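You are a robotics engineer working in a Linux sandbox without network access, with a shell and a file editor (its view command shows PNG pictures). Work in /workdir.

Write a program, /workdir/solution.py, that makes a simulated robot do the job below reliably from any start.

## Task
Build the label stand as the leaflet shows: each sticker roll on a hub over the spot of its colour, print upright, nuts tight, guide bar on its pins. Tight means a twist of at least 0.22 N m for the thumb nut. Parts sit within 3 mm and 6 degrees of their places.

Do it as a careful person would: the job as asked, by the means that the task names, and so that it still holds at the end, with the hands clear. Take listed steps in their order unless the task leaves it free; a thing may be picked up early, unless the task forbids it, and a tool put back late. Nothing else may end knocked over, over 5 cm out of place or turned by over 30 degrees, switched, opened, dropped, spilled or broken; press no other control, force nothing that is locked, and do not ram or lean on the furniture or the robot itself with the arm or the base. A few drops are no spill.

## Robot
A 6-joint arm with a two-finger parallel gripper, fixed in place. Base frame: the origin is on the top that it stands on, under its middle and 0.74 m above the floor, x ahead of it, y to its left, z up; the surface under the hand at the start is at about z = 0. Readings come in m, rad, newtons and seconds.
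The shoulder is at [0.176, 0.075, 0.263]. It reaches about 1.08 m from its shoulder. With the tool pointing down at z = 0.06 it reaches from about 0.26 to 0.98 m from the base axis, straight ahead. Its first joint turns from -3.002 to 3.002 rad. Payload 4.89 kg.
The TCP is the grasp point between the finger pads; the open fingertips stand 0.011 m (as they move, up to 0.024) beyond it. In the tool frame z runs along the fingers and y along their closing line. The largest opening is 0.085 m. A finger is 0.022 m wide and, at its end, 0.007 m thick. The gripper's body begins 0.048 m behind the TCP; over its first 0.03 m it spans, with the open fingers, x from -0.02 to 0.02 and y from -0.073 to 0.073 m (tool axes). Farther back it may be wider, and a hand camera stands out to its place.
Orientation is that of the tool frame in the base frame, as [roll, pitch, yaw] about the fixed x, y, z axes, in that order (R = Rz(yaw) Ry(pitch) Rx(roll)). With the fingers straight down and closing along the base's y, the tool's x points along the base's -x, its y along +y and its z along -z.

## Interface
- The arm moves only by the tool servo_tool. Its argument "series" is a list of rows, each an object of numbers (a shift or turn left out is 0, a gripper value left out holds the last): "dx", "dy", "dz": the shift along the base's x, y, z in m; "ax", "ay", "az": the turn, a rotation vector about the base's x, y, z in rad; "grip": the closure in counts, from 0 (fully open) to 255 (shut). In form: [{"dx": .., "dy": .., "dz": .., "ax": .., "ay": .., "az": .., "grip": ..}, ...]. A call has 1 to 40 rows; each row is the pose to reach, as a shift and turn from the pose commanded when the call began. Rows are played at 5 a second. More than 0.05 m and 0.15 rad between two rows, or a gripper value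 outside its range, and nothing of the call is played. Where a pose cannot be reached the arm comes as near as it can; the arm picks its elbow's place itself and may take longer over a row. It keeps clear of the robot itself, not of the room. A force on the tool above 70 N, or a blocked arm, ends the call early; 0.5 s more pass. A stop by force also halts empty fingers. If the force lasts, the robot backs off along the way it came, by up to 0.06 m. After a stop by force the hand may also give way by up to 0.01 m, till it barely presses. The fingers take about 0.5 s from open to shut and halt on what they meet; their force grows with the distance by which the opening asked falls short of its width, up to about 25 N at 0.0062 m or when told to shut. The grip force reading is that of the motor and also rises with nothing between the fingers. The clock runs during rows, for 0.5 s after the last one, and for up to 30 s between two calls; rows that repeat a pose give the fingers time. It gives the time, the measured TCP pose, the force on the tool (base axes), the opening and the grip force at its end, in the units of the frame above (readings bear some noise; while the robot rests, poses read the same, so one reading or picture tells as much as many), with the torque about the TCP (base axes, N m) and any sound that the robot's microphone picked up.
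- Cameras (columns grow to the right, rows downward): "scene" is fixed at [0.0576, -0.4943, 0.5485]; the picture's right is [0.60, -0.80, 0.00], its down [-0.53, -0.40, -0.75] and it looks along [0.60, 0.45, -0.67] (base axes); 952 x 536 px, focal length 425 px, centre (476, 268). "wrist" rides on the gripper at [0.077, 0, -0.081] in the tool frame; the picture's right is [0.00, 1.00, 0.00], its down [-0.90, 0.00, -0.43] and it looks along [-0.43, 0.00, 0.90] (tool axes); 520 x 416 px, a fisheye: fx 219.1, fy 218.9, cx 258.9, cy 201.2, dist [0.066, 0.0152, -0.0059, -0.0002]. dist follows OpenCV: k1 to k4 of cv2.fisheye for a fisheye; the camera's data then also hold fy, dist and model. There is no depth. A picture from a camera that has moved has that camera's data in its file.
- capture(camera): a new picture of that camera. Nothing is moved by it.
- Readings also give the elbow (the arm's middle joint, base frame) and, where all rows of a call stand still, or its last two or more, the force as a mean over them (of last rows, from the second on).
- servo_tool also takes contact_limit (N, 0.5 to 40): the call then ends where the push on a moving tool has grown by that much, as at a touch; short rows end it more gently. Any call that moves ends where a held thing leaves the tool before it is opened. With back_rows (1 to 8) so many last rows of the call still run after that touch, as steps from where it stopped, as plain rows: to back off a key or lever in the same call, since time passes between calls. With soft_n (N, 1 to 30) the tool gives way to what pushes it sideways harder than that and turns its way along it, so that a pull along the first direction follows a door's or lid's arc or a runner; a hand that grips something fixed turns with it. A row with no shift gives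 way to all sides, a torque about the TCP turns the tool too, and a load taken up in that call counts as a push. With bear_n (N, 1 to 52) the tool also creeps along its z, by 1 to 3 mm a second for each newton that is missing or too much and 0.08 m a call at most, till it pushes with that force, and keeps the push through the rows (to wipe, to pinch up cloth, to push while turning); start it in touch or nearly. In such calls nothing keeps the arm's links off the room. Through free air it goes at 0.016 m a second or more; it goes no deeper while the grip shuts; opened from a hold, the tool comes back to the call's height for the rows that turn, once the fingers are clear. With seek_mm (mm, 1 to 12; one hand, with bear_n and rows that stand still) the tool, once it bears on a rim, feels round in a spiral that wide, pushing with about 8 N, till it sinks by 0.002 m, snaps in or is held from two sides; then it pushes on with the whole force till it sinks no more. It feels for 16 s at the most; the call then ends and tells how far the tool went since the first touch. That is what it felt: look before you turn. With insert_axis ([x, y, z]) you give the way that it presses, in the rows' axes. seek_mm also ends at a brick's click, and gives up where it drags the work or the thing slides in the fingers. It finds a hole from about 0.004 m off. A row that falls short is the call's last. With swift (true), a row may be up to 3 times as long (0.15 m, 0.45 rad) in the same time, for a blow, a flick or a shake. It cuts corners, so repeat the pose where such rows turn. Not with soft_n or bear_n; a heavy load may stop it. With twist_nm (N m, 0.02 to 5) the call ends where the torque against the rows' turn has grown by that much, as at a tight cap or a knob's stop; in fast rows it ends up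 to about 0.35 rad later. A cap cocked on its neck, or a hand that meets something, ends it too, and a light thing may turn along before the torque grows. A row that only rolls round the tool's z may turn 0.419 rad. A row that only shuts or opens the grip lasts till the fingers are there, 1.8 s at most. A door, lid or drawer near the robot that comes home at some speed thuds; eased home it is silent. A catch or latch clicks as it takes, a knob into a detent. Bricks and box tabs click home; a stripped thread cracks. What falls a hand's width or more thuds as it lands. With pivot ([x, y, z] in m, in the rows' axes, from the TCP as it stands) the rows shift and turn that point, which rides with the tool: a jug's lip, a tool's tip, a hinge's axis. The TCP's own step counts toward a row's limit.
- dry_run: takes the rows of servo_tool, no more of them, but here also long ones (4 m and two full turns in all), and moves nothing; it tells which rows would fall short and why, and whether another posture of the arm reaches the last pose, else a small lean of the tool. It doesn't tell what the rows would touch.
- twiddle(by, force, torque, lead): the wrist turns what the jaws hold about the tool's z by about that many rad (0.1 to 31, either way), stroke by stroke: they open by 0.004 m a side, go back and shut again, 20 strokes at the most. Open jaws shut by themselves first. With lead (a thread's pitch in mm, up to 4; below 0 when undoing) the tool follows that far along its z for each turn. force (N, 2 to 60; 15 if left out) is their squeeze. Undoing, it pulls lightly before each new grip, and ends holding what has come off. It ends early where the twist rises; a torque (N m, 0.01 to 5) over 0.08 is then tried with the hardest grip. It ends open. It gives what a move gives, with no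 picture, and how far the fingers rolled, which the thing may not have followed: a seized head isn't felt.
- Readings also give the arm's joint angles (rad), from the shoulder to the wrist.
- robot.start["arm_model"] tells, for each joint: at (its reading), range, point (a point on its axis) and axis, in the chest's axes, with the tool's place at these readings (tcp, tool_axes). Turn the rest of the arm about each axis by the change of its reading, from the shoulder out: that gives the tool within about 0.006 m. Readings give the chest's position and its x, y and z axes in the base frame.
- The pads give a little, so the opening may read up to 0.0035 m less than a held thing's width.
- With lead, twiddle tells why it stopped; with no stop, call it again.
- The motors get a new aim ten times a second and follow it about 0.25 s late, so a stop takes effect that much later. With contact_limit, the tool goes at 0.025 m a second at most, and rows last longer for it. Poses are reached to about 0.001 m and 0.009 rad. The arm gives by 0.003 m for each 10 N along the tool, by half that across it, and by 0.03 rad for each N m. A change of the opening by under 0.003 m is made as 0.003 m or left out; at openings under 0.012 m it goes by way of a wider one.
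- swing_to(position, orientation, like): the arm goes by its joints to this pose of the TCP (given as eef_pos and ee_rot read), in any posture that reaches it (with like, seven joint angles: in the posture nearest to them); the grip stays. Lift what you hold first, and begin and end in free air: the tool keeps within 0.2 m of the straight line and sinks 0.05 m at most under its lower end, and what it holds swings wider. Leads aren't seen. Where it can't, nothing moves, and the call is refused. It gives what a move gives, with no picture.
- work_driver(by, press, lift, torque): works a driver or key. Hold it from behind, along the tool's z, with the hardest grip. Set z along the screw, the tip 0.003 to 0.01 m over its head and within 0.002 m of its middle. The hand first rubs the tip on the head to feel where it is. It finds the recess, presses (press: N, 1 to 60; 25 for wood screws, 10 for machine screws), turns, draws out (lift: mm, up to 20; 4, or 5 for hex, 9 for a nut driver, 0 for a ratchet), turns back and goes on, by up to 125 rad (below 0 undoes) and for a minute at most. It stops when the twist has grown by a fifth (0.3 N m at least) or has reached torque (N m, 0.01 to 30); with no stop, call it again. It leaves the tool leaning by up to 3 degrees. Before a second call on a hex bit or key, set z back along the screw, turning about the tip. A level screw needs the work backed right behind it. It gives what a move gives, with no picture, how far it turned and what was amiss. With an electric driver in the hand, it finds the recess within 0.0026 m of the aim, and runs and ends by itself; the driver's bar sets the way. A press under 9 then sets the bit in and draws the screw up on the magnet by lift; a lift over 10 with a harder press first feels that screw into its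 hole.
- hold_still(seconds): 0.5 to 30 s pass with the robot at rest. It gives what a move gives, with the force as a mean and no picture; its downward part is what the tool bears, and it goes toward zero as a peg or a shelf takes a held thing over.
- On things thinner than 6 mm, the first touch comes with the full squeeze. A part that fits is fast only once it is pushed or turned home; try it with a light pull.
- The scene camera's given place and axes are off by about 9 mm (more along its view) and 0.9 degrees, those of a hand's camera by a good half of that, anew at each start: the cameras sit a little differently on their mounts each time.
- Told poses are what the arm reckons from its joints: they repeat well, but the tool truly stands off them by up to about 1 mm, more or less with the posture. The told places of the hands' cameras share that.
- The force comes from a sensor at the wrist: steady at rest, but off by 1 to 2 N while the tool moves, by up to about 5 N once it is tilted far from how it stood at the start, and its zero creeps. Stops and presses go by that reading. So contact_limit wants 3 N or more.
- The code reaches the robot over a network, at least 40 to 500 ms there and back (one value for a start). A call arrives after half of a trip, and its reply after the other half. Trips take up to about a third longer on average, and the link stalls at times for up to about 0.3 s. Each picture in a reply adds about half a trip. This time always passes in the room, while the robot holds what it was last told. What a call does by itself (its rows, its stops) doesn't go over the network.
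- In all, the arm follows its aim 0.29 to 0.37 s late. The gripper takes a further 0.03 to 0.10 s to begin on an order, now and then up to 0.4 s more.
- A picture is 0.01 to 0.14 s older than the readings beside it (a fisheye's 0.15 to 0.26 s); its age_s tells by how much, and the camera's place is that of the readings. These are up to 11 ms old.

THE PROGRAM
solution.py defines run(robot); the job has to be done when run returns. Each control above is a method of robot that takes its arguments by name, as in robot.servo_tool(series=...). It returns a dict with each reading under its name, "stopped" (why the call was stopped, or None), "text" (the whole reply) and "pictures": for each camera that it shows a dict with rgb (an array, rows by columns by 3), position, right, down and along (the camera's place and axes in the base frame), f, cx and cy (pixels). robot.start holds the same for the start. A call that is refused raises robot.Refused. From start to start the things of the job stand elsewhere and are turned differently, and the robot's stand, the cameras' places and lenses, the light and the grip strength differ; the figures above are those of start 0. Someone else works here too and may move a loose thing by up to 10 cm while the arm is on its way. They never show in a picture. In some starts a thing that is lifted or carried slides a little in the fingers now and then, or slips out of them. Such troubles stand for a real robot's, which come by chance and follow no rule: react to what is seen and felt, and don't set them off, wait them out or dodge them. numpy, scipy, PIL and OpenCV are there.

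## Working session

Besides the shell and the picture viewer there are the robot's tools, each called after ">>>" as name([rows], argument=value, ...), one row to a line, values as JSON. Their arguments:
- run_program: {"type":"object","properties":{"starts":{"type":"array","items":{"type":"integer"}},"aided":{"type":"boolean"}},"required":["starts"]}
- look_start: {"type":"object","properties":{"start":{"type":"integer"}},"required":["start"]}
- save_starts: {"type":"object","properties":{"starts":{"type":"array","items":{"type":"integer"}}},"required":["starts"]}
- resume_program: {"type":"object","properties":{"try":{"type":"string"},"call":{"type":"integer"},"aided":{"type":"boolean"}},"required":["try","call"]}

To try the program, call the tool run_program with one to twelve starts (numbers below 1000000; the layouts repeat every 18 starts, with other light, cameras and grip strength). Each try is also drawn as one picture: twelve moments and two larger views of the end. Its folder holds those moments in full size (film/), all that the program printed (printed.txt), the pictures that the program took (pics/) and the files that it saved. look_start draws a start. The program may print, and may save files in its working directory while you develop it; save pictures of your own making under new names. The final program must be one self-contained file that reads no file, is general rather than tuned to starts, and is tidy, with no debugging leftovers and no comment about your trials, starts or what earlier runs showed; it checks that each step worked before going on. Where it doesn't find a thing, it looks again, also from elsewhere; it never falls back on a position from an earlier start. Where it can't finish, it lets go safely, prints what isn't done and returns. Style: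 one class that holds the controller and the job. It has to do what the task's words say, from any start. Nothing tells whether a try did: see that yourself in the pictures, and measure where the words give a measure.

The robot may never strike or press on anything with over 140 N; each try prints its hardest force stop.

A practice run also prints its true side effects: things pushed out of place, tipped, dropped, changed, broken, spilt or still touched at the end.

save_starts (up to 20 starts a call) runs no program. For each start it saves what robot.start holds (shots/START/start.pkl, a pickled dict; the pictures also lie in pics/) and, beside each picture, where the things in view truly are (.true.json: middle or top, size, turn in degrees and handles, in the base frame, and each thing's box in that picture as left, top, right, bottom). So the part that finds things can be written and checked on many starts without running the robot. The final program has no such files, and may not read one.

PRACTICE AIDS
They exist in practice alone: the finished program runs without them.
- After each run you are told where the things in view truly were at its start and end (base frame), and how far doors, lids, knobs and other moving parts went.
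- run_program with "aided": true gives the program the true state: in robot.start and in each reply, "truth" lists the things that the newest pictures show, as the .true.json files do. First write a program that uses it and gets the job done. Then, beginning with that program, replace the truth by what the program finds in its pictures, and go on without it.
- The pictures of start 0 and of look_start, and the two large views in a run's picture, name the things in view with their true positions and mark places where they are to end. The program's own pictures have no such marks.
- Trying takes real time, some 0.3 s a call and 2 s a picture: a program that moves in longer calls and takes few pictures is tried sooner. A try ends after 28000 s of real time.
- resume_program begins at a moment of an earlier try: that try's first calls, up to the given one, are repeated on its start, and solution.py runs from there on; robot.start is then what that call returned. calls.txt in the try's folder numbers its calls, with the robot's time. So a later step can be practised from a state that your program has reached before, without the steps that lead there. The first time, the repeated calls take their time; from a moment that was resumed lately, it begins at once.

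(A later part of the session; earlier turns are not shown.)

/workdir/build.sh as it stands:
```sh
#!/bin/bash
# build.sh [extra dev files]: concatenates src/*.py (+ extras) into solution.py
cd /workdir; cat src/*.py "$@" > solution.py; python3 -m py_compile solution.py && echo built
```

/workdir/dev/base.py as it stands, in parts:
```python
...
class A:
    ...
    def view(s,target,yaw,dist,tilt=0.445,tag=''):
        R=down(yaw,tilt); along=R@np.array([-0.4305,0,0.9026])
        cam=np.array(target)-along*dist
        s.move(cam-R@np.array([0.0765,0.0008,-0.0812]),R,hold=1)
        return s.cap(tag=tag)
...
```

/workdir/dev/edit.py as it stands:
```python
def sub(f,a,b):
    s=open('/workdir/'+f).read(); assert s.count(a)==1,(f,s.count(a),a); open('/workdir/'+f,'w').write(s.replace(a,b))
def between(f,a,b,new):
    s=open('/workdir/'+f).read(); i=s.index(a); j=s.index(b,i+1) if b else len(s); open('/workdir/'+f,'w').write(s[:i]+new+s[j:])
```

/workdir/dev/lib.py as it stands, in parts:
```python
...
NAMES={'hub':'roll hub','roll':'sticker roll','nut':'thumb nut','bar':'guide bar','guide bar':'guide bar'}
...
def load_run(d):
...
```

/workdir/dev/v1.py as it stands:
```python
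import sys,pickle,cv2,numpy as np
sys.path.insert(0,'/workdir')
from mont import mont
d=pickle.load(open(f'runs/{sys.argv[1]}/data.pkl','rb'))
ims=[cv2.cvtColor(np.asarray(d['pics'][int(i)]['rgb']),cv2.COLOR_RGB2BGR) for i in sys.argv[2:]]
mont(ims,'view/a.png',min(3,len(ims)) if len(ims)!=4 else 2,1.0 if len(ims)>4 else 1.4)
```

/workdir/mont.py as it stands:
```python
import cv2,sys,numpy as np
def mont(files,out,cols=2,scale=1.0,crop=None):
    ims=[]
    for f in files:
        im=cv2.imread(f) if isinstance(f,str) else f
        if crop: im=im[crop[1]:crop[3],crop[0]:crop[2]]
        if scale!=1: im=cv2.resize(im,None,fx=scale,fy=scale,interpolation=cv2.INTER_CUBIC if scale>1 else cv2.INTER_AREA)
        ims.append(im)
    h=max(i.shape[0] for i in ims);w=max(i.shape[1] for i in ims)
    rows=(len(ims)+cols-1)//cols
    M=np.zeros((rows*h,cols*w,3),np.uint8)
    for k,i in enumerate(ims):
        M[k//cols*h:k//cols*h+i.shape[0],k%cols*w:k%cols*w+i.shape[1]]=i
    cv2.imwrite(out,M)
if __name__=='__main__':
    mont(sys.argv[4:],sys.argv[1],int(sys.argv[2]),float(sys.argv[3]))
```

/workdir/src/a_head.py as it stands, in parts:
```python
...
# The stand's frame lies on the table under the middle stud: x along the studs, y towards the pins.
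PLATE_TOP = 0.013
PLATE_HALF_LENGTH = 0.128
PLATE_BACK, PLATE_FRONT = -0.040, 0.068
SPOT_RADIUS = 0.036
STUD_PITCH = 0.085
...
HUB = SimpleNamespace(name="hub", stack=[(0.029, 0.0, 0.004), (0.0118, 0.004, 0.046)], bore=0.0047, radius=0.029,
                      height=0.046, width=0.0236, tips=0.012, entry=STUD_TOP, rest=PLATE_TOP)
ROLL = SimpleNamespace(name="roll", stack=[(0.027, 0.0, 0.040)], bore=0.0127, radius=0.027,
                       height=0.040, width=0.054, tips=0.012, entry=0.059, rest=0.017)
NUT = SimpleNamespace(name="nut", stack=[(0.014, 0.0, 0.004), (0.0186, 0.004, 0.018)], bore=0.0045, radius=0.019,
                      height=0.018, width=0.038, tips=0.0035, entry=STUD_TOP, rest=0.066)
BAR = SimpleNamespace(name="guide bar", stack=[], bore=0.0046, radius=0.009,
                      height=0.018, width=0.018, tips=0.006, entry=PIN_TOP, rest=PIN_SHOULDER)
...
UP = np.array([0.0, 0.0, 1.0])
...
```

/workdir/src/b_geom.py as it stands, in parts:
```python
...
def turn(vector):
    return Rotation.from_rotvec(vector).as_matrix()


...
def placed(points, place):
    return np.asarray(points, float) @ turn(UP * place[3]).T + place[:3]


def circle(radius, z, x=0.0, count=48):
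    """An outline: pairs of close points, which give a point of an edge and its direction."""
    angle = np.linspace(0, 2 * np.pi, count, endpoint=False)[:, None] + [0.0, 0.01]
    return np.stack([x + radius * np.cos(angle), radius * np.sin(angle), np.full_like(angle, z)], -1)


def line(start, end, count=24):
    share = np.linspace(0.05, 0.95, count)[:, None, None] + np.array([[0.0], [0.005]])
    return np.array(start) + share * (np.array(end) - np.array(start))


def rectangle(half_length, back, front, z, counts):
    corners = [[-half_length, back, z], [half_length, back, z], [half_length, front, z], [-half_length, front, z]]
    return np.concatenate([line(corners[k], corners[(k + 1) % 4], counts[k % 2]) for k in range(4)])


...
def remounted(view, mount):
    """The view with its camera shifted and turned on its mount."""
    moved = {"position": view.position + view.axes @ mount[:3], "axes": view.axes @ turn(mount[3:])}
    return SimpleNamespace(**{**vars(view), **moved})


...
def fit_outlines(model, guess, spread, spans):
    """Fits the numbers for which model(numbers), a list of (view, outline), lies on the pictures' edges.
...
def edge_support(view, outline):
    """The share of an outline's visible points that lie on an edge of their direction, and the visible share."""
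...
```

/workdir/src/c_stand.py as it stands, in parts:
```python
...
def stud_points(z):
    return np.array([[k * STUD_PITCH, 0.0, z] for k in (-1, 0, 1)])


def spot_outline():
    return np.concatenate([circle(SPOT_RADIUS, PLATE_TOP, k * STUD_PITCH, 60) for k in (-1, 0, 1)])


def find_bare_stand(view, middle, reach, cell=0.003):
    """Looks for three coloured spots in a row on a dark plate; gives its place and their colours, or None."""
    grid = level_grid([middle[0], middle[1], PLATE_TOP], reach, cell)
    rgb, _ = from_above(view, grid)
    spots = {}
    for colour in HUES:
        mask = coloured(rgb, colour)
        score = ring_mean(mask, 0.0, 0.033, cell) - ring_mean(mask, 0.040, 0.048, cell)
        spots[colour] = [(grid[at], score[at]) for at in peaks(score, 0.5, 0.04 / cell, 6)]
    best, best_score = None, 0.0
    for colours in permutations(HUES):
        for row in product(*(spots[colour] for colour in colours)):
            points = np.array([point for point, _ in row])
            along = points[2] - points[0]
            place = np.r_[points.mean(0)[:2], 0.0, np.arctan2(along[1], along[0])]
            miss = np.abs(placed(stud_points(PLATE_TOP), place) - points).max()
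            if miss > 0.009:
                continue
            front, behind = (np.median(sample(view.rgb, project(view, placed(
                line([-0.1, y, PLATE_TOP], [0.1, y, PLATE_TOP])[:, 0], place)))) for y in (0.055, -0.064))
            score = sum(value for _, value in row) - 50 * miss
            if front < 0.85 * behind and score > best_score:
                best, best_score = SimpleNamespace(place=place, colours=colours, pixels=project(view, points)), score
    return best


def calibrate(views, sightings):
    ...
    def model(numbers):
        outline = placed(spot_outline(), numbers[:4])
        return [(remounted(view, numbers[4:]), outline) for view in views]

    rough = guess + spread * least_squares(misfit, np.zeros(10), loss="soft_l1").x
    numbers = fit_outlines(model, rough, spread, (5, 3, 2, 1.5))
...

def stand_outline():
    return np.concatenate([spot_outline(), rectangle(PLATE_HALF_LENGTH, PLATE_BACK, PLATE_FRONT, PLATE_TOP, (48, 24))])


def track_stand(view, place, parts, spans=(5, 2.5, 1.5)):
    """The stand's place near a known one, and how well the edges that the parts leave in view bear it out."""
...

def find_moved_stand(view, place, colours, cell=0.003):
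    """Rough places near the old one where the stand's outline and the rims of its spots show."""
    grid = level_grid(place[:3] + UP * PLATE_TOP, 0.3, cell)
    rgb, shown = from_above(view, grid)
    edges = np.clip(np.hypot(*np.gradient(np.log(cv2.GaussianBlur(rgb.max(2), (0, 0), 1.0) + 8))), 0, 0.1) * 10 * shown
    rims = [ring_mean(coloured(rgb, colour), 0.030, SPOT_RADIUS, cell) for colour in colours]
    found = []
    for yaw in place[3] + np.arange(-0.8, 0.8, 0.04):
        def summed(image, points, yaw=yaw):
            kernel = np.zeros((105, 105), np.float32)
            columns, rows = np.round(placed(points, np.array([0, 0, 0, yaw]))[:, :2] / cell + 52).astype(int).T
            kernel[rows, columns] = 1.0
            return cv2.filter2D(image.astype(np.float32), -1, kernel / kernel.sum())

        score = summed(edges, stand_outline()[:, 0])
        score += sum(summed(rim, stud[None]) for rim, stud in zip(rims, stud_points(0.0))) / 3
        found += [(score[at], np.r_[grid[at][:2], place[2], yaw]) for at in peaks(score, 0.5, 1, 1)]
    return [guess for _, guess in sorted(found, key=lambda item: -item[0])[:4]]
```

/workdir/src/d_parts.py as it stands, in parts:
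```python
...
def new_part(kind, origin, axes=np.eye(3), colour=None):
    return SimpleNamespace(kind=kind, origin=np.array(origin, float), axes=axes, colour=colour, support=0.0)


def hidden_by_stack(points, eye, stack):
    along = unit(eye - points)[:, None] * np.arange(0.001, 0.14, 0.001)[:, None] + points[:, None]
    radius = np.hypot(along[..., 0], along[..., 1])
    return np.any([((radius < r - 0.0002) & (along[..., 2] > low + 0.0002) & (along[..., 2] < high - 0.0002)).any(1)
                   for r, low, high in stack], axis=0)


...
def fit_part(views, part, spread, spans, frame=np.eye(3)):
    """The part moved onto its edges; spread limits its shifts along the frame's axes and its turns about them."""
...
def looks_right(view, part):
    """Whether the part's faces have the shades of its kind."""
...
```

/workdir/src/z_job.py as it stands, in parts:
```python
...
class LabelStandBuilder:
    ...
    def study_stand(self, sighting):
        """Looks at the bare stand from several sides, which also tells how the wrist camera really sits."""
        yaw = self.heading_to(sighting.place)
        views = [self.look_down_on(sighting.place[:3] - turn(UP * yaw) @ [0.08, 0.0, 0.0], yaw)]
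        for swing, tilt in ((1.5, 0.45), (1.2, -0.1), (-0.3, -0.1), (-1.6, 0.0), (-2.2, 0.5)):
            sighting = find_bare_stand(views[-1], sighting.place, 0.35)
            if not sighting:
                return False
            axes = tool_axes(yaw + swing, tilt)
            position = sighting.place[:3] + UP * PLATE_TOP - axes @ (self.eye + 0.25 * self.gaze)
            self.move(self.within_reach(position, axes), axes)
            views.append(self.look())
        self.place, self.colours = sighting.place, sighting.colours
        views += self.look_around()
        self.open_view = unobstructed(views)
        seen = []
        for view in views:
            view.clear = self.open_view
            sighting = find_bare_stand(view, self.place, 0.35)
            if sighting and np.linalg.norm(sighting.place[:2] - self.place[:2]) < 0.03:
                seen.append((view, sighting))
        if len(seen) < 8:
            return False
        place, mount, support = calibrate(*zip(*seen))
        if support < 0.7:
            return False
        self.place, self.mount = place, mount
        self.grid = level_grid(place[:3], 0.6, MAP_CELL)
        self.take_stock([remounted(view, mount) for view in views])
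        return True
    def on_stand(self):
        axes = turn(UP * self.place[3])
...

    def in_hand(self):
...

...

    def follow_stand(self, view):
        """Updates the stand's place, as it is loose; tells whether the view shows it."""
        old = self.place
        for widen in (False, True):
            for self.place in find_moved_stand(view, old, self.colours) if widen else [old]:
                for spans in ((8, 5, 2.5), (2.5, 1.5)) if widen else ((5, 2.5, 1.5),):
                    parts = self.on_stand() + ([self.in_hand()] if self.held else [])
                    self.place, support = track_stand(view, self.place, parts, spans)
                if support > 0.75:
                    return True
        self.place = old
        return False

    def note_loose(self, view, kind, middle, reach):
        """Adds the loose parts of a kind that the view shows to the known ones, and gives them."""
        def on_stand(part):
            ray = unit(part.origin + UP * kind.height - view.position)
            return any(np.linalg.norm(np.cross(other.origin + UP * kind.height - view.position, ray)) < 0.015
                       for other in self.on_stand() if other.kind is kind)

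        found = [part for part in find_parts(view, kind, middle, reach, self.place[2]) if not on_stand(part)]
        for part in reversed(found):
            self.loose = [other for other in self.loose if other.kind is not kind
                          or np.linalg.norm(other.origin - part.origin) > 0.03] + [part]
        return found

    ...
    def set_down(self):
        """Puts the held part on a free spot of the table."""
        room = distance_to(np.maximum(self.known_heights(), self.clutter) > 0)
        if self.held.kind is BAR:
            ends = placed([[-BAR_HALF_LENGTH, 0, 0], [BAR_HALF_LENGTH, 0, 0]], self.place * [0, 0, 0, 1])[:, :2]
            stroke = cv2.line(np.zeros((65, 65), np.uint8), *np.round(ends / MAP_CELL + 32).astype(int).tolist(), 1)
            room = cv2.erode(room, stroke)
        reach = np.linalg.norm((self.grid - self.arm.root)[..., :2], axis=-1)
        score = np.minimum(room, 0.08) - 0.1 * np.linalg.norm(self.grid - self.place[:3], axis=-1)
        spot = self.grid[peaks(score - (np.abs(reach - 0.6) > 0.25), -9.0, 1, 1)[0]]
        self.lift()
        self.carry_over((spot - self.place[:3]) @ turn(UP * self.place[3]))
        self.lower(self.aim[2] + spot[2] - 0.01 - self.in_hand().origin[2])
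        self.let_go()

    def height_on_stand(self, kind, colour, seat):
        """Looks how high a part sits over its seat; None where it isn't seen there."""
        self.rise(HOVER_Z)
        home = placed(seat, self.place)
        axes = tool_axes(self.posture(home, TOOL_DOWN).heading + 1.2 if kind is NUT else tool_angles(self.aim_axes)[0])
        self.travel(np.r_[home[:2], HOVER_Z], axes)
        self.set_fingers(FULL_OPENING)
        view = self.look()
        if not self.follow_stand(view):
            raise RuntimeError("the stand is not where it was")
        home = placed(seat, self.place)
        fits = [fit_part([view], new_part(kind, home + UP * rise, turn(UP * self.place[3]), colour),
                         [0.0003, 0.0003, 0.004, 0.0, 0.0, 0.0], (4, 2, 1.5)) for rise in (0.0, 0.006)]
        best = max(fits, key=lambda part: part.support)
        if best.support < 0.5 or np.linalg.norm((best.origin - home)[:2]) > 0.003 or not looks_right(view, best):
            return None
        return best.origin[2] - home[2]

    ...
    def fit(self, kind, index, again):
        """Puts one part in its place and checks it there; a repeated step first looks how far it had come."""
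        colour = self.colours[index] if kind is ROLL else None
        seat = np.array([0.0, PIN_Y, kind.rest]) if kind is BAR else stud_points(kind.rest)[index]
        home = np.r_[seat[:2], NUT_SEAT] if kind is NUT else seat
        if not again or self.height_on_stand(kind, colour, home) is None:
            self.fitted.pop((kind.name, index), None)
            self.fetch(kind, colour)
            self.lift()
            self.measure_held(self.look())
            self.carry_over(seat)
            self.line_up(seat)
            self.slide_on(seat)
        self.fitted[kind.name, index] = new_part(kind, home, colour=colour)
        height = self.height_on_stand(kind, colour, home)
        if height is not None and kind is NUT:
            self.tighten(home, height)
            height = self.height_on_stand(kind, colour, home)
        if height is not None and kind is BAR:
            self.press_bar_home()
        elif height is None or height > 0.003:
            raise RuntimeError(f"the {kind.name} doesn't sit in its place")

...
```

View /workdir/view/a.png

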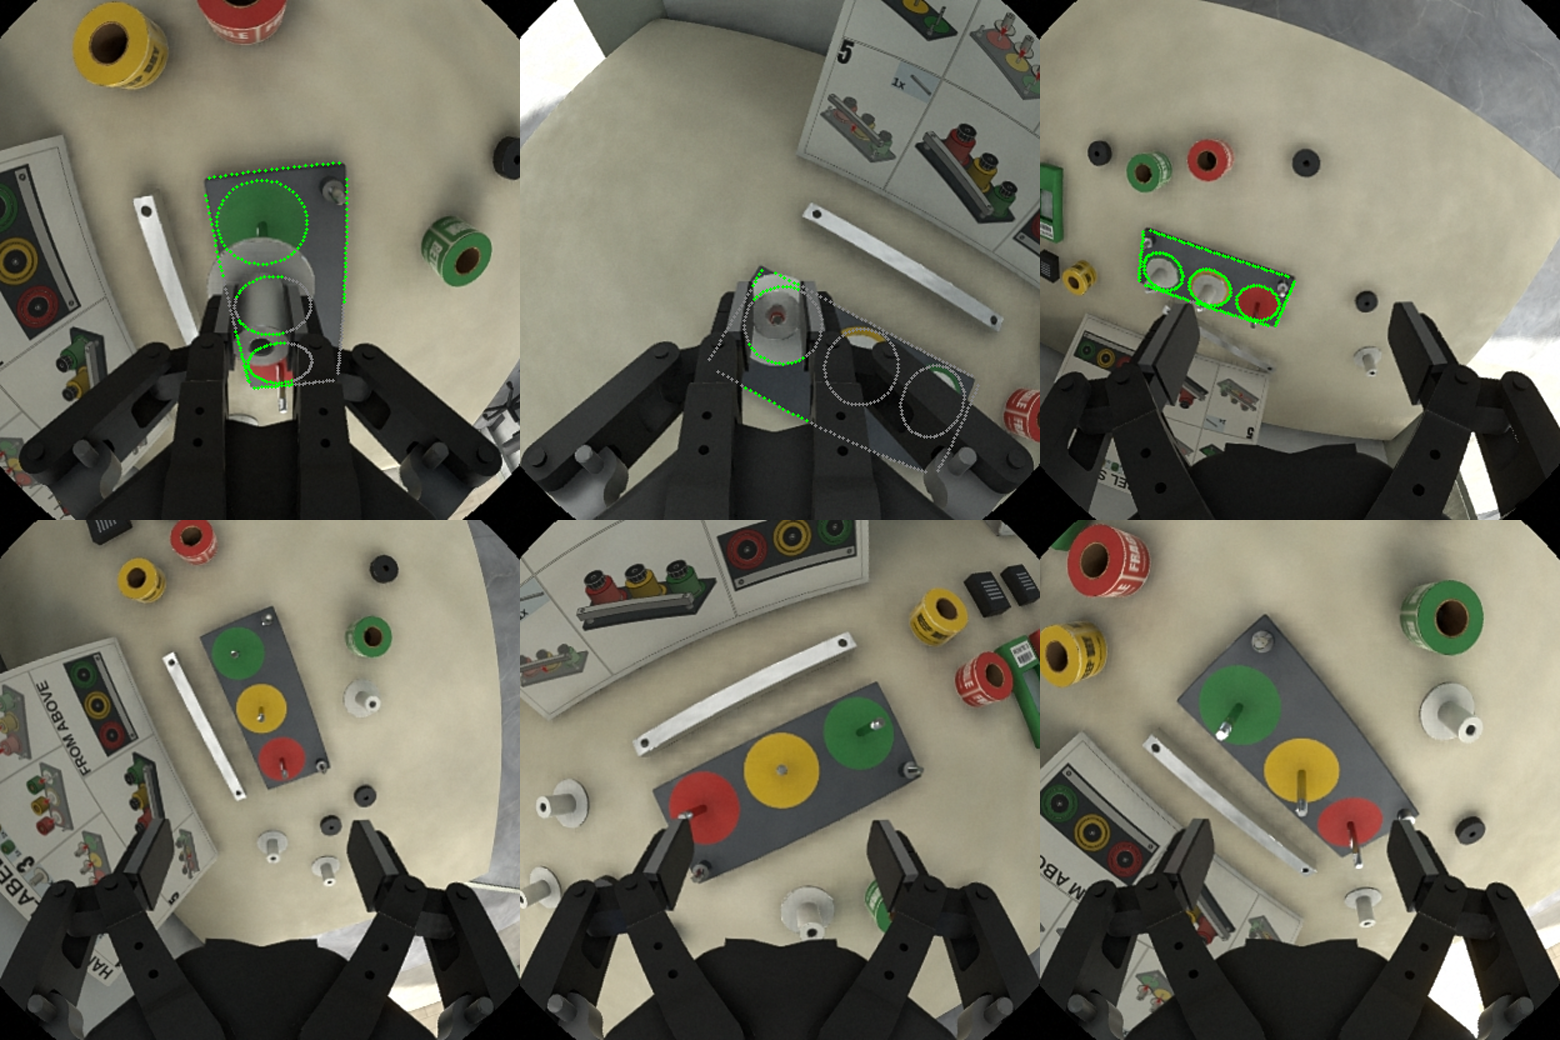

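```bash
cd /workdir && python3 - <<'EOF'
exec(open('dev/edit.py').read())
sub('src/a_head.py','PLATE_TOP = 0.013\n','PLATE_BOTTOM, PLATE_TOP, SPOT_TOP = 0.004, 0.0116, 0.013\n')
sub('src/a_head.py','rest=PLATE_TOP','rest=SPOT_TOP')
s=open('src/c_stand.py').read().replace('PLATE_TOP','SPOT_TOP');open('src/c_stand.py','w').write(s)
between('src/c_stand.py','def spot_outline','def find_bare_stand','''def stand_outline(eye, place):
    """The rims of the spots and the plate's silhouette, in the stand's frame."""
    x, y, _ = (eye - place[:3]) @ turn(UP * place[3])
    side_in_view = (y < PLATE_BACK, x > PLATE_HALF_LENGTH, y > PLATE_FRONT, x < -PLATE_HALF_LENGTH)
    plate = rectangle(PLATE_HALF_LENGTH, PLATE_BACK, PLATE_FRONT, np.where(side_in_view, PLATE_BOTTOM, PLATE_TOP), (48, 24))
    return np.concatenate([plate] + [circle(SPOT_RADIUS, SPOT_TOP, k * STUD_PITCH, 60) for k in (-1, 0, 1)])


''')
between('src/b_geom.py','def rectangle','# -----','''def rectangle(half_length, back, front, heights, counts):
    corners = [(-half_length, back), (half_length, back), (half_length, front), (-half_length, front)]
    return np.concatenate([line([*corners[k], z], [*corners[(k + 1) % 4], z], counts[k % 2])
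                           for k, z in enumerate(np.broadcast_to(heights, 4))])


''')
sub('src/c_stand.py','miss > 0.009','miss > 0.015')
sub('src/c_stand.py','''        outline = placed(spot_outline(), numbers[:4])
        return [(remounted(view, numbers[4:]), outline) for view in views]

''','''        return [(remounted(view, numbers[4:]), placed(outline, numbers[:4])) for view, outline in zip(views, outlines)]

    outlines = [stand_outline(view.position, guess[:4]) for view in views]
''')
between('src/c_stand.py','def stand_outline():','def find_moved_stand','''def track_stand(view, place, parts, spans):
    """The stand's place near a known one, and how well the edges in view bear it out (None if too few are)."""
    outline = stand_outline(view.position, place)
    for part in parts:
        if part.kind is not BAR:
            points, eye = ((p - part.origin) @ part.axes for p in (placed(outline[:, 0], place), view.position))
            grown = [(radius + 0.003, low, high + 0.003) for radius, low, high in part.kind.stack]
            outline = outline[~hidden_by_stack(points, eye, grown)]
    place = fit_outlines(lambda trial: [(view, placed(outline, trial))], place, [0.002, 0.002, 0.0, 0.01], spans)
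    support, seen = edge_support(view, placed(outline, place))
    return place, support if seen * len(outline) > 50 else None


''')
sub('src/c_stand.py','summed(edges, stand_outline()[:, 0])','summed(edges, stand_outline(place[:3], place)[:, 0])')
sub('src/d_parts.py','np.arange(0.001, 0.14, 0.001)','np.arange(0.001, 0.2, 0.001)')
between('src/z_job.py','    def follow_stand','    def note_loose','''    def follow_stand(self, view):
        """Updates the stand's place, as it is loose; tells whether the view agrees with it."""
        old = self.place
        for widen in (False, True):
            for self.place in find_moved_stand(view, old, self.colours) if widen else [old]:
                for spans in ((8, 5, 2.5), (2.5, 1.5)) if widen else ((5, 2.5, 1.5),):
                    parts = self.on_stand() + ([self.in_hand()] if self.held else [])
                    self.place, support = track_stand(view, self.place, parts, spans)
                if support is None and not widen:
                    self.place = old
                    return True
                if support is not None and support > (0.75 if widen else 0.6):
                    return True
        self.place = old
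        return False

''')
sub('src/z_job.py','''        for swing, tilt in ((1.5, 0.45), (1.2, -0.1), (-0.3, -0.1), (-1.6, 0.0), (-2.2, 0.5)):
            sighting = find_bare_stand(views[-1], sighting.place, 0.35)
            if not sighting:
                return False
''','''        sighting = find_bare_stand(views[0], sighting.place, 0.35)
        if not sighting:
            return False
        for swing, tilt in ((1.5, 0.45), (1.2, -0.1), (-0.3, -0.1), (-1.6, 0.0), (-2.2, 0.5)):
''')
sub('src/z_job.py','if len(seen) < 8:','if len(seen) < 7:')
sub('src/z_job.py',' > 0.003 or not looks_right(view, best):',' > 0.003:')
sub('src/z_job.py','''- 0.01 - self.in_hand().origin[2])
''','''- 0.01 - self.in_hand().origin[2])
        self.loose.append(new_part(self.held.kind, spot, turn(UP * self.place[3]), self.held.colour))
''')
EOF
cat > dev/t13.py <<'EOF'
exec(open('/workdir/dev/lib.py').read())
import re
for d in sys.argv[1:]:
    D,V=load_run(d);L=open(f'runs/{d}/log.txt').read().split('\n');R={}
    for i,l in enumerate(L):
        if l.startswith('= height_on'):
            v=V[int(re.search(r'pic(\d+)',L[i-2]).group(1))];pl=v.p['place']
            k=round(((v.tcp-pl[:3])@turn(UP*pl[3]))[0]/.085)+1
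            for kind,z in ((HUB,.013),(ROLL,.017),(NUT,.059)):
                home=placed(stud_points(z)[k],pl)
                T=[t['centre'][2]-kind.height/2-z for t in v.p['truth'] if t['name']==NAMES[kind.name] and np.linalg.norm((t['centre']-home)[:2])<.005]
                b=max([fit_part([v],new_part(kind,home+UP*r),[0.0003, 0.0003, 0.004, 0.0, 0.0, 0.0], (4, 2, 1.5)) for r in (0,.006)],key=lambda p:p.support)
                R.setdefault((kind.name,bool(T)),[]).append(f'{b.support:.2f}'+(f'/{(b.origin[2]-home[2]-T[0])*1000:.1f}' if T else ''))
    for k in R: print(d,k,' '.join(R[k]))
EOF
python3 dev/t13.py 009_start5 009_start6 009_start7; ./build.sh dev/trace.py
```

```text
009_start5 ('hub', True) 0.70/0.2 0.75/-0.5 0.74/0.5 0.71/0.3 0.59/-0.5 0.70/0.3 0.42/-2.7 0.32/-2.7 0.35/-2.5 0.38/-2.8 0.32/-2.7 0.37/-3.3 0.27/2.2 0.38/3.0
009_start5 ('roll', False) 0.26 0.28 0.17 0.24 0.26
009_start5 ('nut', False) 0.21 0.14 0.21 0.16 0.24 0.19 0.24 0.27
009_start5 ('hub', False) 0.26 0.21
009_start5 ('roll', True) 0.70/-0.9 0.77/-0.9 0.71/-0.3 0.36/-0.5 0.39/-0.9 0.39/-0.9 0.44/-0.7 0.41/-0.9 0.47/-0.2 0.34/2.9 0.47/0.7
009_start5 ('nut', True) 0.86/1.1 0.86/1.3 0.88/1.2 0.82/1.2 0.79/1.7 0.80/1.4 0.70/0.8 0.84/1.1
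009_start6 ('hub', True) 0.78/0.3 0.78/0.5 0.81/1.0 0.66/0.0 0.65/0.5 0.73/-0.6 0.25/-4.1 0.24/-3.6 0.29/-4.0 0.32/-3.6 0.28/-3.5 0.30/9.0
009_start6 ('roll', False) 0.21 0.28 0.21
009_start6 ('nut', False) 0.23 0.17 0.15 0.17 0.22 0.24
009_start6 ('roll', True) 0.57/-1.4 0.79/0.1 0.67/-2.0 0.37/-0.7 0.45/-1.5 0.52/-1.4 0.48/-0.6 0.49/-1.7 0.46/-1.9
009_start6 ('nut', True) 0.81/0.7 0.79/0.7 0.85/0.8 0.85/0.9 0.82/1.1 0.83/0.1
009_start7 ('hub', True) 0.72/0.1 0.71/0.2 0.72/0.5 0.72/0.1 0.56/-1.2 0.67/1.2 0.31/-2.6 0.35/-3.3 0.37/-3.1 0.33/-4.9 0.29/-9.2
009_start7 ('roll', False) 0.19 0.17 0.22
009_start7 ('nut', False) 0.21 0.17 0.15 0.27 0.23 0.31
009_start7 ('roll', True) 0.64/-0.9 0.75/-1.3 0.65/-0.2 0.39/0.9 0.34/-4.8 0.32/0.9 0.41/0.1 0.26/-3.5
009_start7 ('nut', True) 0.77/0.9 0.75/1.2 0.77/0.5 0.74/0.1 0.71/-1.5
built
```

```bash
cd /workdir && sed -i 's/if best.support < 0.5 or np.linalg.norm((best.origin - home)/if best.support < 0.44 or np.linalg.norm((best.origin - home)/' src/z_job.py && ./build.sh dev/trace.py
```

```text
built
```

>>> run_program(starts=[0,1,2,3,4,5], aided=true)

```text
start 0: the program ran to its end; ended at 1096 s after 343 calls; force stops 0; side effects: none; picture: runs/010_start0/film.png
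truly, at the start (base frame, m): roll hub middle [1.02, -0.089, 0.023], turned 78.0 degrees; sticker roll middle [0.507, -0.223, 0.02], turned 74.0 degrees; roll hub middle [0.867, -0.065, 0.023], turned -44.0 degrees; sticker roll middle [0.485, -0.337, 0.02], turned 102.0 degrees; roll hub middle [0.937, -0.212, 0.023], turned 53.0 degrees; sticker roll middle [0.551, -0.004, 0.02], turned -45.0 degrees; guide bar middle [0.695, -0.356, 0.009], turned -11.0 degrees; thumb nut middle [0.766, -0.067, 0.009], turned -15.0 degrees; thumb nut middle [0.48, -0.148, 0.009], turned 74.0 degrees; thumb nut middle [0.729, 0.017, 0.009], turned 44.0 degrees; battery pack middle [0.385, -0.325, 0.011], turned 176.0 degrees; leaflet middle [0.72, -0.518, 0.133], turned -179.0 degrees; battery pack middle [0.3, -0.325, 0.011], turned 179.0 degrees; handheld scanner middle [0.395, -0.185, 0.011], turned -179.0 degrees; handheld scanner middle [0.31, -0.185, 0.011], turned -178.0 degrees; label stand base middle [0.73, -0.22, 0.037], turned -180.0 degrees
truly, at the end (base frame, m): roll hub middle [0.815, -0.233, 0.036], turned 76.0 degrees; sticker roll middle [0.814, -0.233, 0.037], turned 29.0 degrees; roll hub middle [0.645, -0.232, 0.036], turned -49.0 degrees; sticker roll middle [0.73, -0.232, 0.037], turned 72.0 degrees; roll hub middle [0.73, -0.232, 0.036], turned 53.0 degrees; sticker roll middle [0.645, -0.232, 0.037], turned 30.0 degrees; guide bar middle [0.73, -0.178, 0.036], turned 0.0 degrees; thumb nut middle [0.814, -0.233, 0.068], turned -61.0 degrees; thumb nut middle [0.644, -0.232, 0.068], turned 112.0 degrees; thumb nut middle [0.729, -0.232, 0.068], turned 60.0 degrees; label stand base middle [0.729, -0.218, 0.037], turned 180.0 degrees; leaflet middle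 [0.72, -0.518, 0.133], turned -179.0 degrees; handheld scanner middle [0.395, -0.185, 0.011], turned -179.0 degrees
The label stand is built.

start 1: the program ran to its end; ended at 1018 s after 323 calls; force stops 0; side effects: none; picture: runs/010_start1/film.png
truly, at the start (base frame, m): roll hub middle [0.975, -0.231, 0.023], turned -9.0 degrees; sticker roll middle [0.381, -0.226, 0.02], turned 162.0 degrees; roll hub middle [0.872, -0.308, 0.023], turned 147.0 degrees; sticker roll middle [0.397, -0.312, 0.02], turned -2.0 degrees; roll hub middle [0.67, -0.087, 0.023], turned -170.0 degrees; sticker roll middle [0.585, -0.059, 0.02], turned 19.0 degrees; guide bar middle [0.63, -0.321, 0.009], turned 1.0 degrees; thumb nut middle [0.869, -0.196, 0.009], turned 73.0 degrees; thumb nut middle [0.832, -0.123, 0.009], turned -17.0 degrees; thumb nut middle [0.501, -0.001, 0.009], turned 105.0 degrees
truly, at the end (base frame, m): roll hub middle [0.63, -0.233, 0.036], turned -114.0 degrees; sticker roll middle [0.714, -0.233, 0.037], turned 177.0 degrees; roll hub middle [0.714, -0.233, 0.036], turned 89.0 degrees; sticker roll middle [0.629, -0.233, 0.037], turned -48.0 degrees; roll hub middle [0.544, -0.232, 0.036], turned -171.0 degrees; sticker roll middle [0.543, -0.232, 0.037], turned 4.0 degrees; guide bar middle [0.629, -0.178, 0.036], turned 180.0 degrees; thumb nut middle [0.714, -0.233, 0.068], turned 38.0 degrees; thumb nut middle [0.629, -0.232, 0.068], turned 6.0 degrees; thumb nut middle [0.544, -0.232, 0.068], turned 114.0 degrees; label stand base middle [0.629, -0.218, 0.037], turned 180.0 degrees; leaflet middle [0.646, -0.498, 0.133], turned 176.0 degrees; handheld scanner middle [0.295, -0.185, 0.011], turned -179.0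 degrees
The label stand is built.

start 2: the program ran to its end; ended at 977 s after 340 calls; force stops 0; side effects: none; picture: runs/010_start2/film.png
truly, at the start (base frame, m): roll hub middle [0.961, -0.183, 0.023], turned -17.0 degrees; sticker roll middle [0.633, -0.163, 0.02], turned 178.0 degrees; roll hub middle [0.92, -0.42, 0.023], turned -21.0 degrees; sticker roll middle [0.432, -0.29, 0.02], turned 88.0 degrees; roll hub middle [0.83, -0.185, 0.023], turned 157.0 degrees; sticker roll middle [0.505, -0.136, 0.02], turned -7.0 degrees; guide bar middle [0.734, -0.363, 0.009], turned -2.0 degrees; thumb nut middle [0.518, -0.01, 0.009], turned 58.0 degrees; thumb nut middle [0.662, -0.038, 0.009], turned -32.0 degrees; thumb nut middle [0.748, -0.177, 0.009], turned -105.0 degrees; battery pack middle [0.285, -0.375, 0.011], turned 176.0 degrees; battery pack middle [0.2, -0.375, 0.011], turned 179.0 degrees; leaflet middle [0.602, -0.537, 0.133], turned 171.0 degrees; leaflet middle [-0.05, -0.564, 0.133], turned -180.0 degrees
truly, at the end (base frame, m): roll hub middle [0.63, -0.283, 0.036], turned -62.0 degrees; sticker roll middle [0.714, -0.283, 0.037], turned 118.0 degrees; roll hub middle [0.714, -0.283, 0.036], turned -22.0 degrees; sticker roll middle [0.631, -0.283, 0.037], turned 88.0 degrees; roll hub middle [0.545, -0.282, 0.036], turned 155.0 degrees; sticker roll middle [0.545, -0.281, 0.037], turned -68.0 degrees; guide bar middle [0.63, -0.229, 0.036], turned 180.0 degrees; thumb nut middle [0.544, -0.282, 0.068], turned 105.0 degrees; thumb nut middle [0.629, -0.283, 0.068], turned -12.0 degrees; thumb nut middle [0.714, -0.283, 0.068], turned -7.0 degrees; label stand base middle [0.629, -0.269, 0.037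], turned 180.0 degrees; leaflet middle [0.602, -0.537, 0.133], turned 171.0 degrees; handheld scanner middle [0.295, -0.235, 0.011], turned -179.0 degrees; battery pack middle [0.285, -0.375, 0.011], turned 176.0 degrees
Step for the guide bar: the stand is not where it was.
Step for the guide bar: the stand is not where it was.
Step for the guide bar: the stand is not where it was.
Step for the guide bar: the stand is not where it was.
Step for the guide bar: the stand is not where it was.
Not done: guide bar

start 3: the program ran to its end; ended at 1092 s after 420 calls; force stops 0; side effects: none; picture: runs/010_start3/film.png
truly, at the start (base frame, m): roll hub middle [0.76, -0.148, 0.023], turned 37.0 degrees; sticker roll middle [0.586, -0.077, 0.02], turned 15.0 degrees; roll hub middle [0.963, -0.347, 0.023], turned -25.0 degrees; sticker roll middle [0.376, -0.359, 0.02], turned 88.0 degrees; roll hub middle [0.793, -0.03, 0.023], turned -29.0 degrees; sticker roll middle [0.5, -0.12, 0.02], turned 11.0 degrees; guide bar middle [0.675, -0.395, 0.009], turned -18.0 degrees; thumb nut middle [0.888, -0.218, 0.009], turned 24.0 degrees; thumb nut middle [0.709, -0.041, 0.009], turned 91.0 degrees; thumb nut middle [0.403, -0.119, 0.009], turned 111.0 degrees; label stand base middle [0.63, -0.27, 0.037], turned -180.0 degrees; handheld scanner middle [0.295, -0.235, 0.011], turned -179.0 degrees; handheld scanner middle [0.21, -0.235, 0.011], turned -178.0 degrees; battery pack middle [0.285, -0.375, 0.011], turned 176.0 degrees; leaflet middle [0.583, -0.559, 0.133], turned -180.0 degrees
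truly, at the end (base frame, m): roll hub middle [0.544, -0.278, 0.036], turned 36.0 degrees; sticker roll middle [0.712, -0.283, 0.037], turned 14.0 degrees; roll hub middle [0.713, -0.283, 0.036], turned -86.0 degrees; sticker roll middle [0.628, -0.28, 0.037], turned -180.0 degrees; roll hub middle [0.628, -0.28, 0.036], turned -29.0 degrees; sticker roll middle [0.544, -0.278, 0.037], turned 49.0 degrees; guide bar middle [0.63, -0.387, 0.009], turned -1.0 degrees; thumb nut middle [0.713, -0.282, 0.068], turned -30.0 degrees; thumb nut middle [0.628, -0.28, 0.068], turned -116.0 degrees; thumb nut middle [0.543, -0.278, 0.068], turned 82.0 degrees; leaflet middle [0.583, -0.559, 0.133], turned -180.0 degrees; label stand base middle [0.629, -0.266, 0.037], turned 179.0 degrees; battery pack middle [0.285, -0.375, 0.011], turned 176.0 degrees; handheld scanner middle [0.295, -0.235, 0.011], turned -179.0 degrees
Step for the roll: the roll slipped out of the fingers.
Step for the guide bar: the stand is not where it was.
Step for the guide bar: the stand is not where it was.
Step for the guide bar: the stand is not where it was.
Step for the guide bar: the stand is not where it was.
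Step for the guide bar: the stand is not where it was.
Not done: guide bar

start 4: the program ran to its end; ended at 522 s after 344 calls; force stops 0; side effects: none; picture: runs/010_start4/film.png
truly, at the start (base frame, m): roll hub middle [0.872, -0.179, 0.023], turned 159.0 degrees; sticker roll middle [0.697, -0.121, 0.02], turned 129.0 degrees; roll hub middle [0.958, -0.087, 0.023], turned 85.0 degrees; sticker roll middle [0.442, -0.429, 0.02], turned 64.0 degrees; roll hub middle [0.984, -0.278, 0.023], turned -90.0 degrees; sticker roll middle [0.484, -0.182, 0.02], turned -178.0 degrees; guide bar middle [0.68, -0.376, 0.009], turned 170.0 degrees; thumb nut middle [0.837, -0.033, 0.009], turned 156.0 degrees; thumb nut middle [0.561, 0.034, 0.009], turned -20.0 degrees; thumb nut middle [0.608, -0.107, 0.009], turned -155.0 degrees; label stand base middle [0.68, -0.27, 0.037], turned -180.0 degrees
truly, at the end (base frame, m): roll hub middle [0.751, -0.242, 0.036], turned 155.0 degrees; sticker roll middle [0.697, -0.121, 0.02], turned 129.0 degrees; roll hub middle [0.68, -0.284, 0.036], turned 75.0 degrees; sticker roll middle [0.442, -0.429, 0.02], turned 64.0 degrees; roll hub middle [0.596, -0.284, 0.036], turned -105.0 degrees; sticker roll middle [0.484, -0.182, 0.02], turned -178.0 degrees; guide bar middle [0.68, -0.376, 0.009], turned 170.0 degrees; thumb nut middle [0.837, -0.033, 0.009], turned 156.0 degrees; thumb nut middle [0.561, 0.034, 0.009], turned -20.0 degrees; thumb nut middle [0.608, -0.107, 0.009], turned -155.0 degrees; label stand base middle [0.68, -0.27, 0.037], turned 180.0 degrees; leaflet middle [0.715, -0.558, 0.133], turned -178.0 degrees
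Step for the hub: the hub slipped out of the fingers.
Step for the hub: the hub could not be taken.
Step for the hub: the hub could not be taken.
Step for the hub: the hub could not be taken.
Step for the hub: the hub could not be taken.
Step for the hub: the hub could not be taken.
Not done: hub, roll, roll, roll, nut, nut, nut, guide bar

start 5: the program ran to its end; ended at 1085 s after 393 calls; force stops 0; side effects: none; picture: runs/010_start5/film.png
truly, at the start (base frame, m): roll hub middle [0.772, -0.183, 0.023], turned 142.0 degrees; sticker roll middle [0.36, -0.316, 0.02], turned 163.0 degrees; roll hub middle [0.902, -0.25, 0.023], turned 84.0 degrees; sticker roll middle [0.332, -0.408, 0.02], turned -13.0 degrees; roll hub middle [0.804, -0.433, 0.023], turned 57.0 degrees; sticker roll middle [0.397, -0.095, 0.02], turned -133.0 degrees; guide bar middle [0.571, -0.393, 0.009], turned 178.0 degrees; thumb nut middle [0.585, -0.028, 0.009], turned 163.0 degrees; thumb nut middle [0.599, -0.121, 0.009], turned 74.0 degrees; thumb nut middle [0.516, -0.157, 0.009], turned 115.0 degrees; label stand base middle [0.58, -0.27, 0.037], turned -180.0 degrees
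truly, at the end (base frame, m): roll hub middle [0.495, -0.281, 0.036], turned 141.0 degrees; sticker roll middle [0.664, -0.284, 0.037], turned 163.0 degrees; roll hub middle [0.664, -0.283, 0.036], turned 86.0 degrees; sticker roll middle [0.578, -0.281, 0.037], turned -43.0 degrees; roll hub middle [0.579, -0.281, 0.036], turned 60.0 degrees; sticker roll middle [0.495, -0.282, 0.037], turned -104.0 degrees; guide bar middle [0.58, -0.228, 0.036], turned 180.0 degrees; thumb nut middle [0.579, -0.282, 0.068], turned 103.0 degrees; thumb nut middle [0.664, -0.282, 0.068], turned 61.0 degrees; thumb nut middle [0.494, -0.281, 0.068], turned 96.0 degrees; label stand base middle [0.579, -0.268, 0.037], turned 180.0 degrees; leaflet middle [0.532, -0.559, 0.133], turned -179.0 degrees; handheld scanner middle [0.245, -0.235, 0.011], turned -179.0 degrees
Step for the hub: the hub is not seen in the fingers.
Step for the nut: the nut slipped out of the fingers.
Step for the nut: the nut slipped out of the fingers.
Step for the nut: the nut slipped out of the fingers.
The label stand is built.
```

```bash
cd /workdir && cat > dev/held.py <<'EOF'
import sys,re,glob,numpy as np
# in-hand estimates: prints slides and large errors only
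for d in sorted(sum([glob.glob('runs/'+a) for a in sys.argv[1:]],[])):
    L=open(d+'/log.txt').read().split('\n');out=[];E={};pic=None;last=None
    for l in L:
        m=re.search(r'pic(\d+)',l)
        if m: pic=m.group(1)
        if l.startswith('> grip'): last=None
        m=re.match(r'= measure_held \S+ (hub|roll|nut|guide bar).* o\[(.*?)\] z\[(.*?)\] s(\S+) tilt(\S+) TRUE d\[(.*?)\] tilt(\S+)',l)
        if m:
            k=m.group(1);o=np.array(m.group(2).split(),float);e=np.array(m.group(6).split(),float);te,tt=float(m.group(5)),float(m.group(7))
            E.setdefault(k[:4],[]).append((np.hypot(*e[:2]),abs(e[2]),abs(te-tt),-float(m.group(4))))
            base={'hub':36,'roll':34.5,'nut':26.5,'guide bar':31}[k]
            moved=abs(np.linalg.norm(o)-base)>3 if last is None else np.linalg.norm(o-last)>2
            if moved or np.hypot(*e[:2])>2.5 or abs(e[2])>2.5 or te>2 or tt>2: out.append(f'  p{pic} {k} o{o} s{m.group(4)} err{e} tilt {te}/{tt}')
            last=o
        if l.startswith('!! fit'): out.append(f'  p{pic} '+l[7:])
        if 'seek_mm' in l: out.append(f'  p{pic} seek '+l[l.index('op '):][:110])
    print(d[5:],{k:np.max(v,0).round(1).tolist() for k,v in E.items()})
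    for o in out: print(o)
EOF
python3 dev/held.py '010_*'; grep -h twidd runs/010_start3/log.txt | cut -c1-20,95-260;  grep "follow_stand True" runs/010_start3/log.txt | cut -c20-60 | awk 'NR%3==0' | tr '\n' ' '
```

```text
010_start0 {'hub': [1.4, 1.4, 2.0, -0.7], 'roll': [1.1, 1.6, 1.0, -0.8], 'nut': [0.9, 0.7, 0.3, -0.8], 'guid': [0.4, 0.9, 0.1, -0.8]}
  p15 seek op 0.0232 stopped in row 3: it sank and bears again, or is held from two sides;  {'the tool went since the fir
  p21 hub o[ 0.6  0.1 35.7] s0.80 err[-0.5 -0.3  0.3] tilt 0.1/0.0
  p35 hub o[ 1.6 -0.2 35.5] s0.80 err[-0.8  0.3  1.3] tilt 0.5/1.0
  p36 seek op 0.0232 stopped in row 3: it sank and bears again, or is held from two sides;  {'the tool went since the fir
010_start1 {'hub': [2.2, 1.8, 1.6, -0.8], 'roll': [2.7, 2.7, 0.9, -0.8], 'nut': [2.7, 0.9, 0.5, -0.9], 'guid': [2.1, 0.8, 0.1, -0.8]}
  p15 seek op 0.0229 stopped in row 3: it sank and bears again, or is held from two sides;  {'the tool went since the fir
  p38 roll o[-1.8 -0.5 34.1] s0.81 err[ 1.2  1.7 -2.7] tilt 0.1/1.0
  p39 roll o[-1.5 -0.3 33.6] s0.91 err[ 1.6  2.2 -1.9] tilt 0.2/1.0
  p46 roll o[-1.1 -0.2 33.6] s0.82 err[ 2.1  1.5 -2.5] tilt 0.8/0.0
  p74 nut o[ 0.4 -0.  25.9] s0.95 err[-0.7  2.6 -0.5] tilt 0.0/0.0
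010_start2 {'hub': [1.8, 1.1, 1.3, -0.7], 'roll': [2.1, 1.3, 1.4, -0.8], 'nut': [1.4, 0.3, 0.2, -0.8], 'guid': [1.2, 0.6, 0.2, -0.8]}
  p17 hub o[ 1.6 -0.  34.5] s0.66 err[-1.4 -0.7  1. ] tilt 1.3/0.0
  p18 seek op 0.0227 stopped in row 3: it sank and bears again, or is held from two sides;  {'the tool went since the fir
  p38 roll o[-1.6 -0.3 33. ] s0.84 err[-1.2 -1.1 -0.8] tilt 1.4/0.0
  p85 the stand is not where it was
  p86 the stand is not where it was
  p87 the stand is not where it was
  p88 the stand is not where it was
  p89 the stand is not where it was
010_start3 {'hub': [1.1, 0.8, 2.2, -0.8], 'roll': [1.7, 1.0, 0.9, -0.8], 'nut': [1.5, 1.0, 0.4, -0.8], 'guid': [1.3, 1.1, 0.7, -0.8]}
  p13 hub o[ 2.1 -0.1 35. ] s0.89 err[-0.4 -0.1  0.5] tilt 2.2/0.0
  p15 seek op 0.0228 stopped in row 3: it sank and bears again, or is held from two sides;  {'the tool went since the fir
  p34 the roll slipped out of the fingers
  p89 the stand is not where it was
  p95 the stand is not where it was
  p101 guide bar o[-8.  -0.3 32.1] s0.92 err[ 0.2 -0.7  0. ] tilt 0.3/1.0
  p101 the stand is not where it was
  p107 the stand is not where it was
  p113 the stand is not where it was
010_start4 {'hub': [1.9, 0.9, 1.3, -0.7]}
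  p13 the hub slipped out of the fingers
  p28 hub o[-9.6 -0.3 40.3] s0.84 err[-0.1  0.3 -0.6] tilt 1.3/0.0
  p29 hub o[-11.9  -0.6  44.9] s0.73 err[ 0.2 -0.3 -0.2] tilt 2.8/2.0
  p47 the hub could not be taken
  p60 the hub could not be taken
  p73 the hub could not be taken
  p86 the hub could not be taken
  p101 the hub could not be taken
010_start5 {'hub': [1.7, 1.4, 2.3, -0.8], 'roll': [1.3, 1.1, 0.9, -0.8], 'nut': [0.8, 0.3, 0.2, -0.8], 'guid': [0.9, 0.4, 0.3, -0.8]}
  p18 seek op 0.0237 stopped in row 3: it sank and bears again, or is held from two sides;  {'the tool went since the fir
  p24 the hub is not seen in the fingers
  p30 hub o[ 0.7  0.  36.8] s0.89 err[-0.2 -0.5 -0.3] tilt 2.3/0.0
  p38 hub o[ 1.7  0.4 35.4] s0.79 err[-1.   0.6  0.1] tilt 0.9/1.0
  p39 seek op 0.0231 stopped in row 3: it sank and bears again, or is held from two sides;  {'the tool went since the fir
  p64 the nut slipped out of the fingers
  p68 the nut slipped out of the fingers
  p72 the nut slipped out of the fingers
  #233 t409.1 twidd .7 -282.3   89.1] [-155.6    0.7    0.9] F [0.8, 1.0, 0.2] op 0.0548  {'fingers rolled': 18.85, 'strokes': 7}
  #234 t470.7 twidd .6 -279.6   85.4] [164.6   0.4  -0.1] F [0.5, -0.3, 0.9] op 0.0544  {'fingers rolled': 16.406, 'strokes': 6}
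  #235 t495.5 twidd .1 -278.9   84.5] [-112.9    0.4    0.1] F [-0.3, -0.7, 0.2] op 0.0544 the twist at the wrist rose to the torque asked for {'fingers rolled': 2.251, 'strokes': 3}
  #270 t618.0 twidd .6 -281.8   90. ] [-149.8   -0.1   -0.3] F [0.4, -0.8, 0.9] op 0.0564  {'fingers rolled': 18.85, 'strokes': 7}
  #271 t681.4 twidd .4 -281.4   87.8] [169.8  -0.1  -0.3] F [0.1, -1.1, 0.2] op 0.0552  {'fingers rolled': 16.406, 'strokes': 6}
  #272 t706.8 twidd .8 -281.6   87.3] [-99.5   0.4   0.2] F [0.4, -0.8, 0.9] op 0.0556 the twist at the wrist rose to the torque asked for {'fingers rolled': 2.269, 'strokes': 3}
  #304 t818.5 twidd .2 -283.    90.1] [-146.3   -0.5   -0.2] F [0.8, 1.0, 0.3] op 0.0556  {'fingers rolled': 18.85, 'strokes': 7}
  #305 t882.7 twidd .1 -282.2   88.2] [174.   -0.4  -0.3] F [0.2, -0.8, 1.3] op 0.0548  {'fingers rolled': 16.406, 'strokes': 6}
  #306 t907.6 twidd .7 -282.9   88. ] [-103.2    0.2   -0.1] F [0.7, 0.5, 1.0] op 0.0548 the twist at the wrist rose to the torque asked for {'fingers rolled': 2.251, 'strokes': 3}
 [ 630.56 -284.87    0.61] -0.09  [ 630.28 -284.73    0.61] -0.06  [ 630.57 -284.61    0.61] -0.08  [ 630.83 -284.81    0.61] -0.02  [ 630.38 -284.86    0.61] -0.04  [ 630.39 -284.45    0.61] -0.06  [ 631.25 -285.16    0.61] -0.06  [ 629.65 -281.78    0.61] -1.65  [ 629.34 -281.68    0.61] -1.65  [ 628.88 -281.37    0.61] -1.71  [ 629.23 -281.02    0.61] -1.44  [ 629.06 -281.1     0.61] -1.47 
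```

```bash
cd /workdir && grep -h -B3 "^!! .*slipped" runs/010_start*/log.txt runs/009_start4/log.txt | grep "#.* servo" | cut -c1-150; python3 dev/v1.py 010_start5 23 24 25
```

```text
  #112 t171.3 servo  [ 500.9 -120.4  124.8] [97.4 -0.2 -0. ] F [-0.1, -0.2, -1.4] op 0.054  
  #113 t173.0 servo  [ 533.2 -242.4  125.1] [108.4   0.3  -0. ] F [-0.5, -0.1, -0.3] op 0.0 stopped in row 5: the held thing left the tool; the comman
  #36 t68.0 servo  [ 872.  -178.   127.2] [-7.5  0.   0.1] F [0.0, 0.4, -0.1] op 0.0228  
  #37 t70.1 servo  [ 666.1 -256.   127. ] [-7.5  0.5  0. ] F [0.1, 0.0, -0.4] op 0.0 stopped in row 7: the held thing left the tool; the commanded pos
  #216 t358.2 servo  [ 516.6 -156.6   26.7] [37.6 -0.2 -0. ] F [0.4, -0.3, 2.9] op 0.0372  
  #218 t360.5 servo  [ 516.2 -156.3  117. ] [37.6 -0.3 -0.1] F [0.3, -0.5, 0.5] op 0.0016 stopped in row 6: the held thing left the tool; the commande
  #232 t383.6 servo  [585.4 -27.4  26.2] [74.8 -0.   0.1] F [0.8, -0.2, 0.2] op 0.038  
  #234 t385.9 servo  [584.5 -27.3 117.6] [74.8 -0.   0.1] F [0.3, -1.1, -0.3] op 0.0 stopped in row 6: the held thing left the tool; the commanded pos
  #248 t409.3 servo  [ 599.  -121.1   26.1] [37.4  0.2 -0. ] F [0.2, -0.2, 0.9] op 0.0376  
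  #250 t411.8 servo  [ 598.5 -120.8  116.6] [37.4  0.2 -0.1] F [1.1, -0.2, 0.0] op 0.0 stopped in row 6: the held thing left the tool; the commanded p
  #35 t73.4 servo  [ 866.1 -179.5   37.8] [-165.2   34.5   -0.1] F [-0.3, 0.1, 1.2] op 0.0235  
  #37 t75.8 servo  [ 865.7 -179.6  128.8] [-165.2   34.5   -0.1] F [-0.5, 0.9, 1.2] op 0.0 stopped in row 6: the held thing left the tool; the command
```

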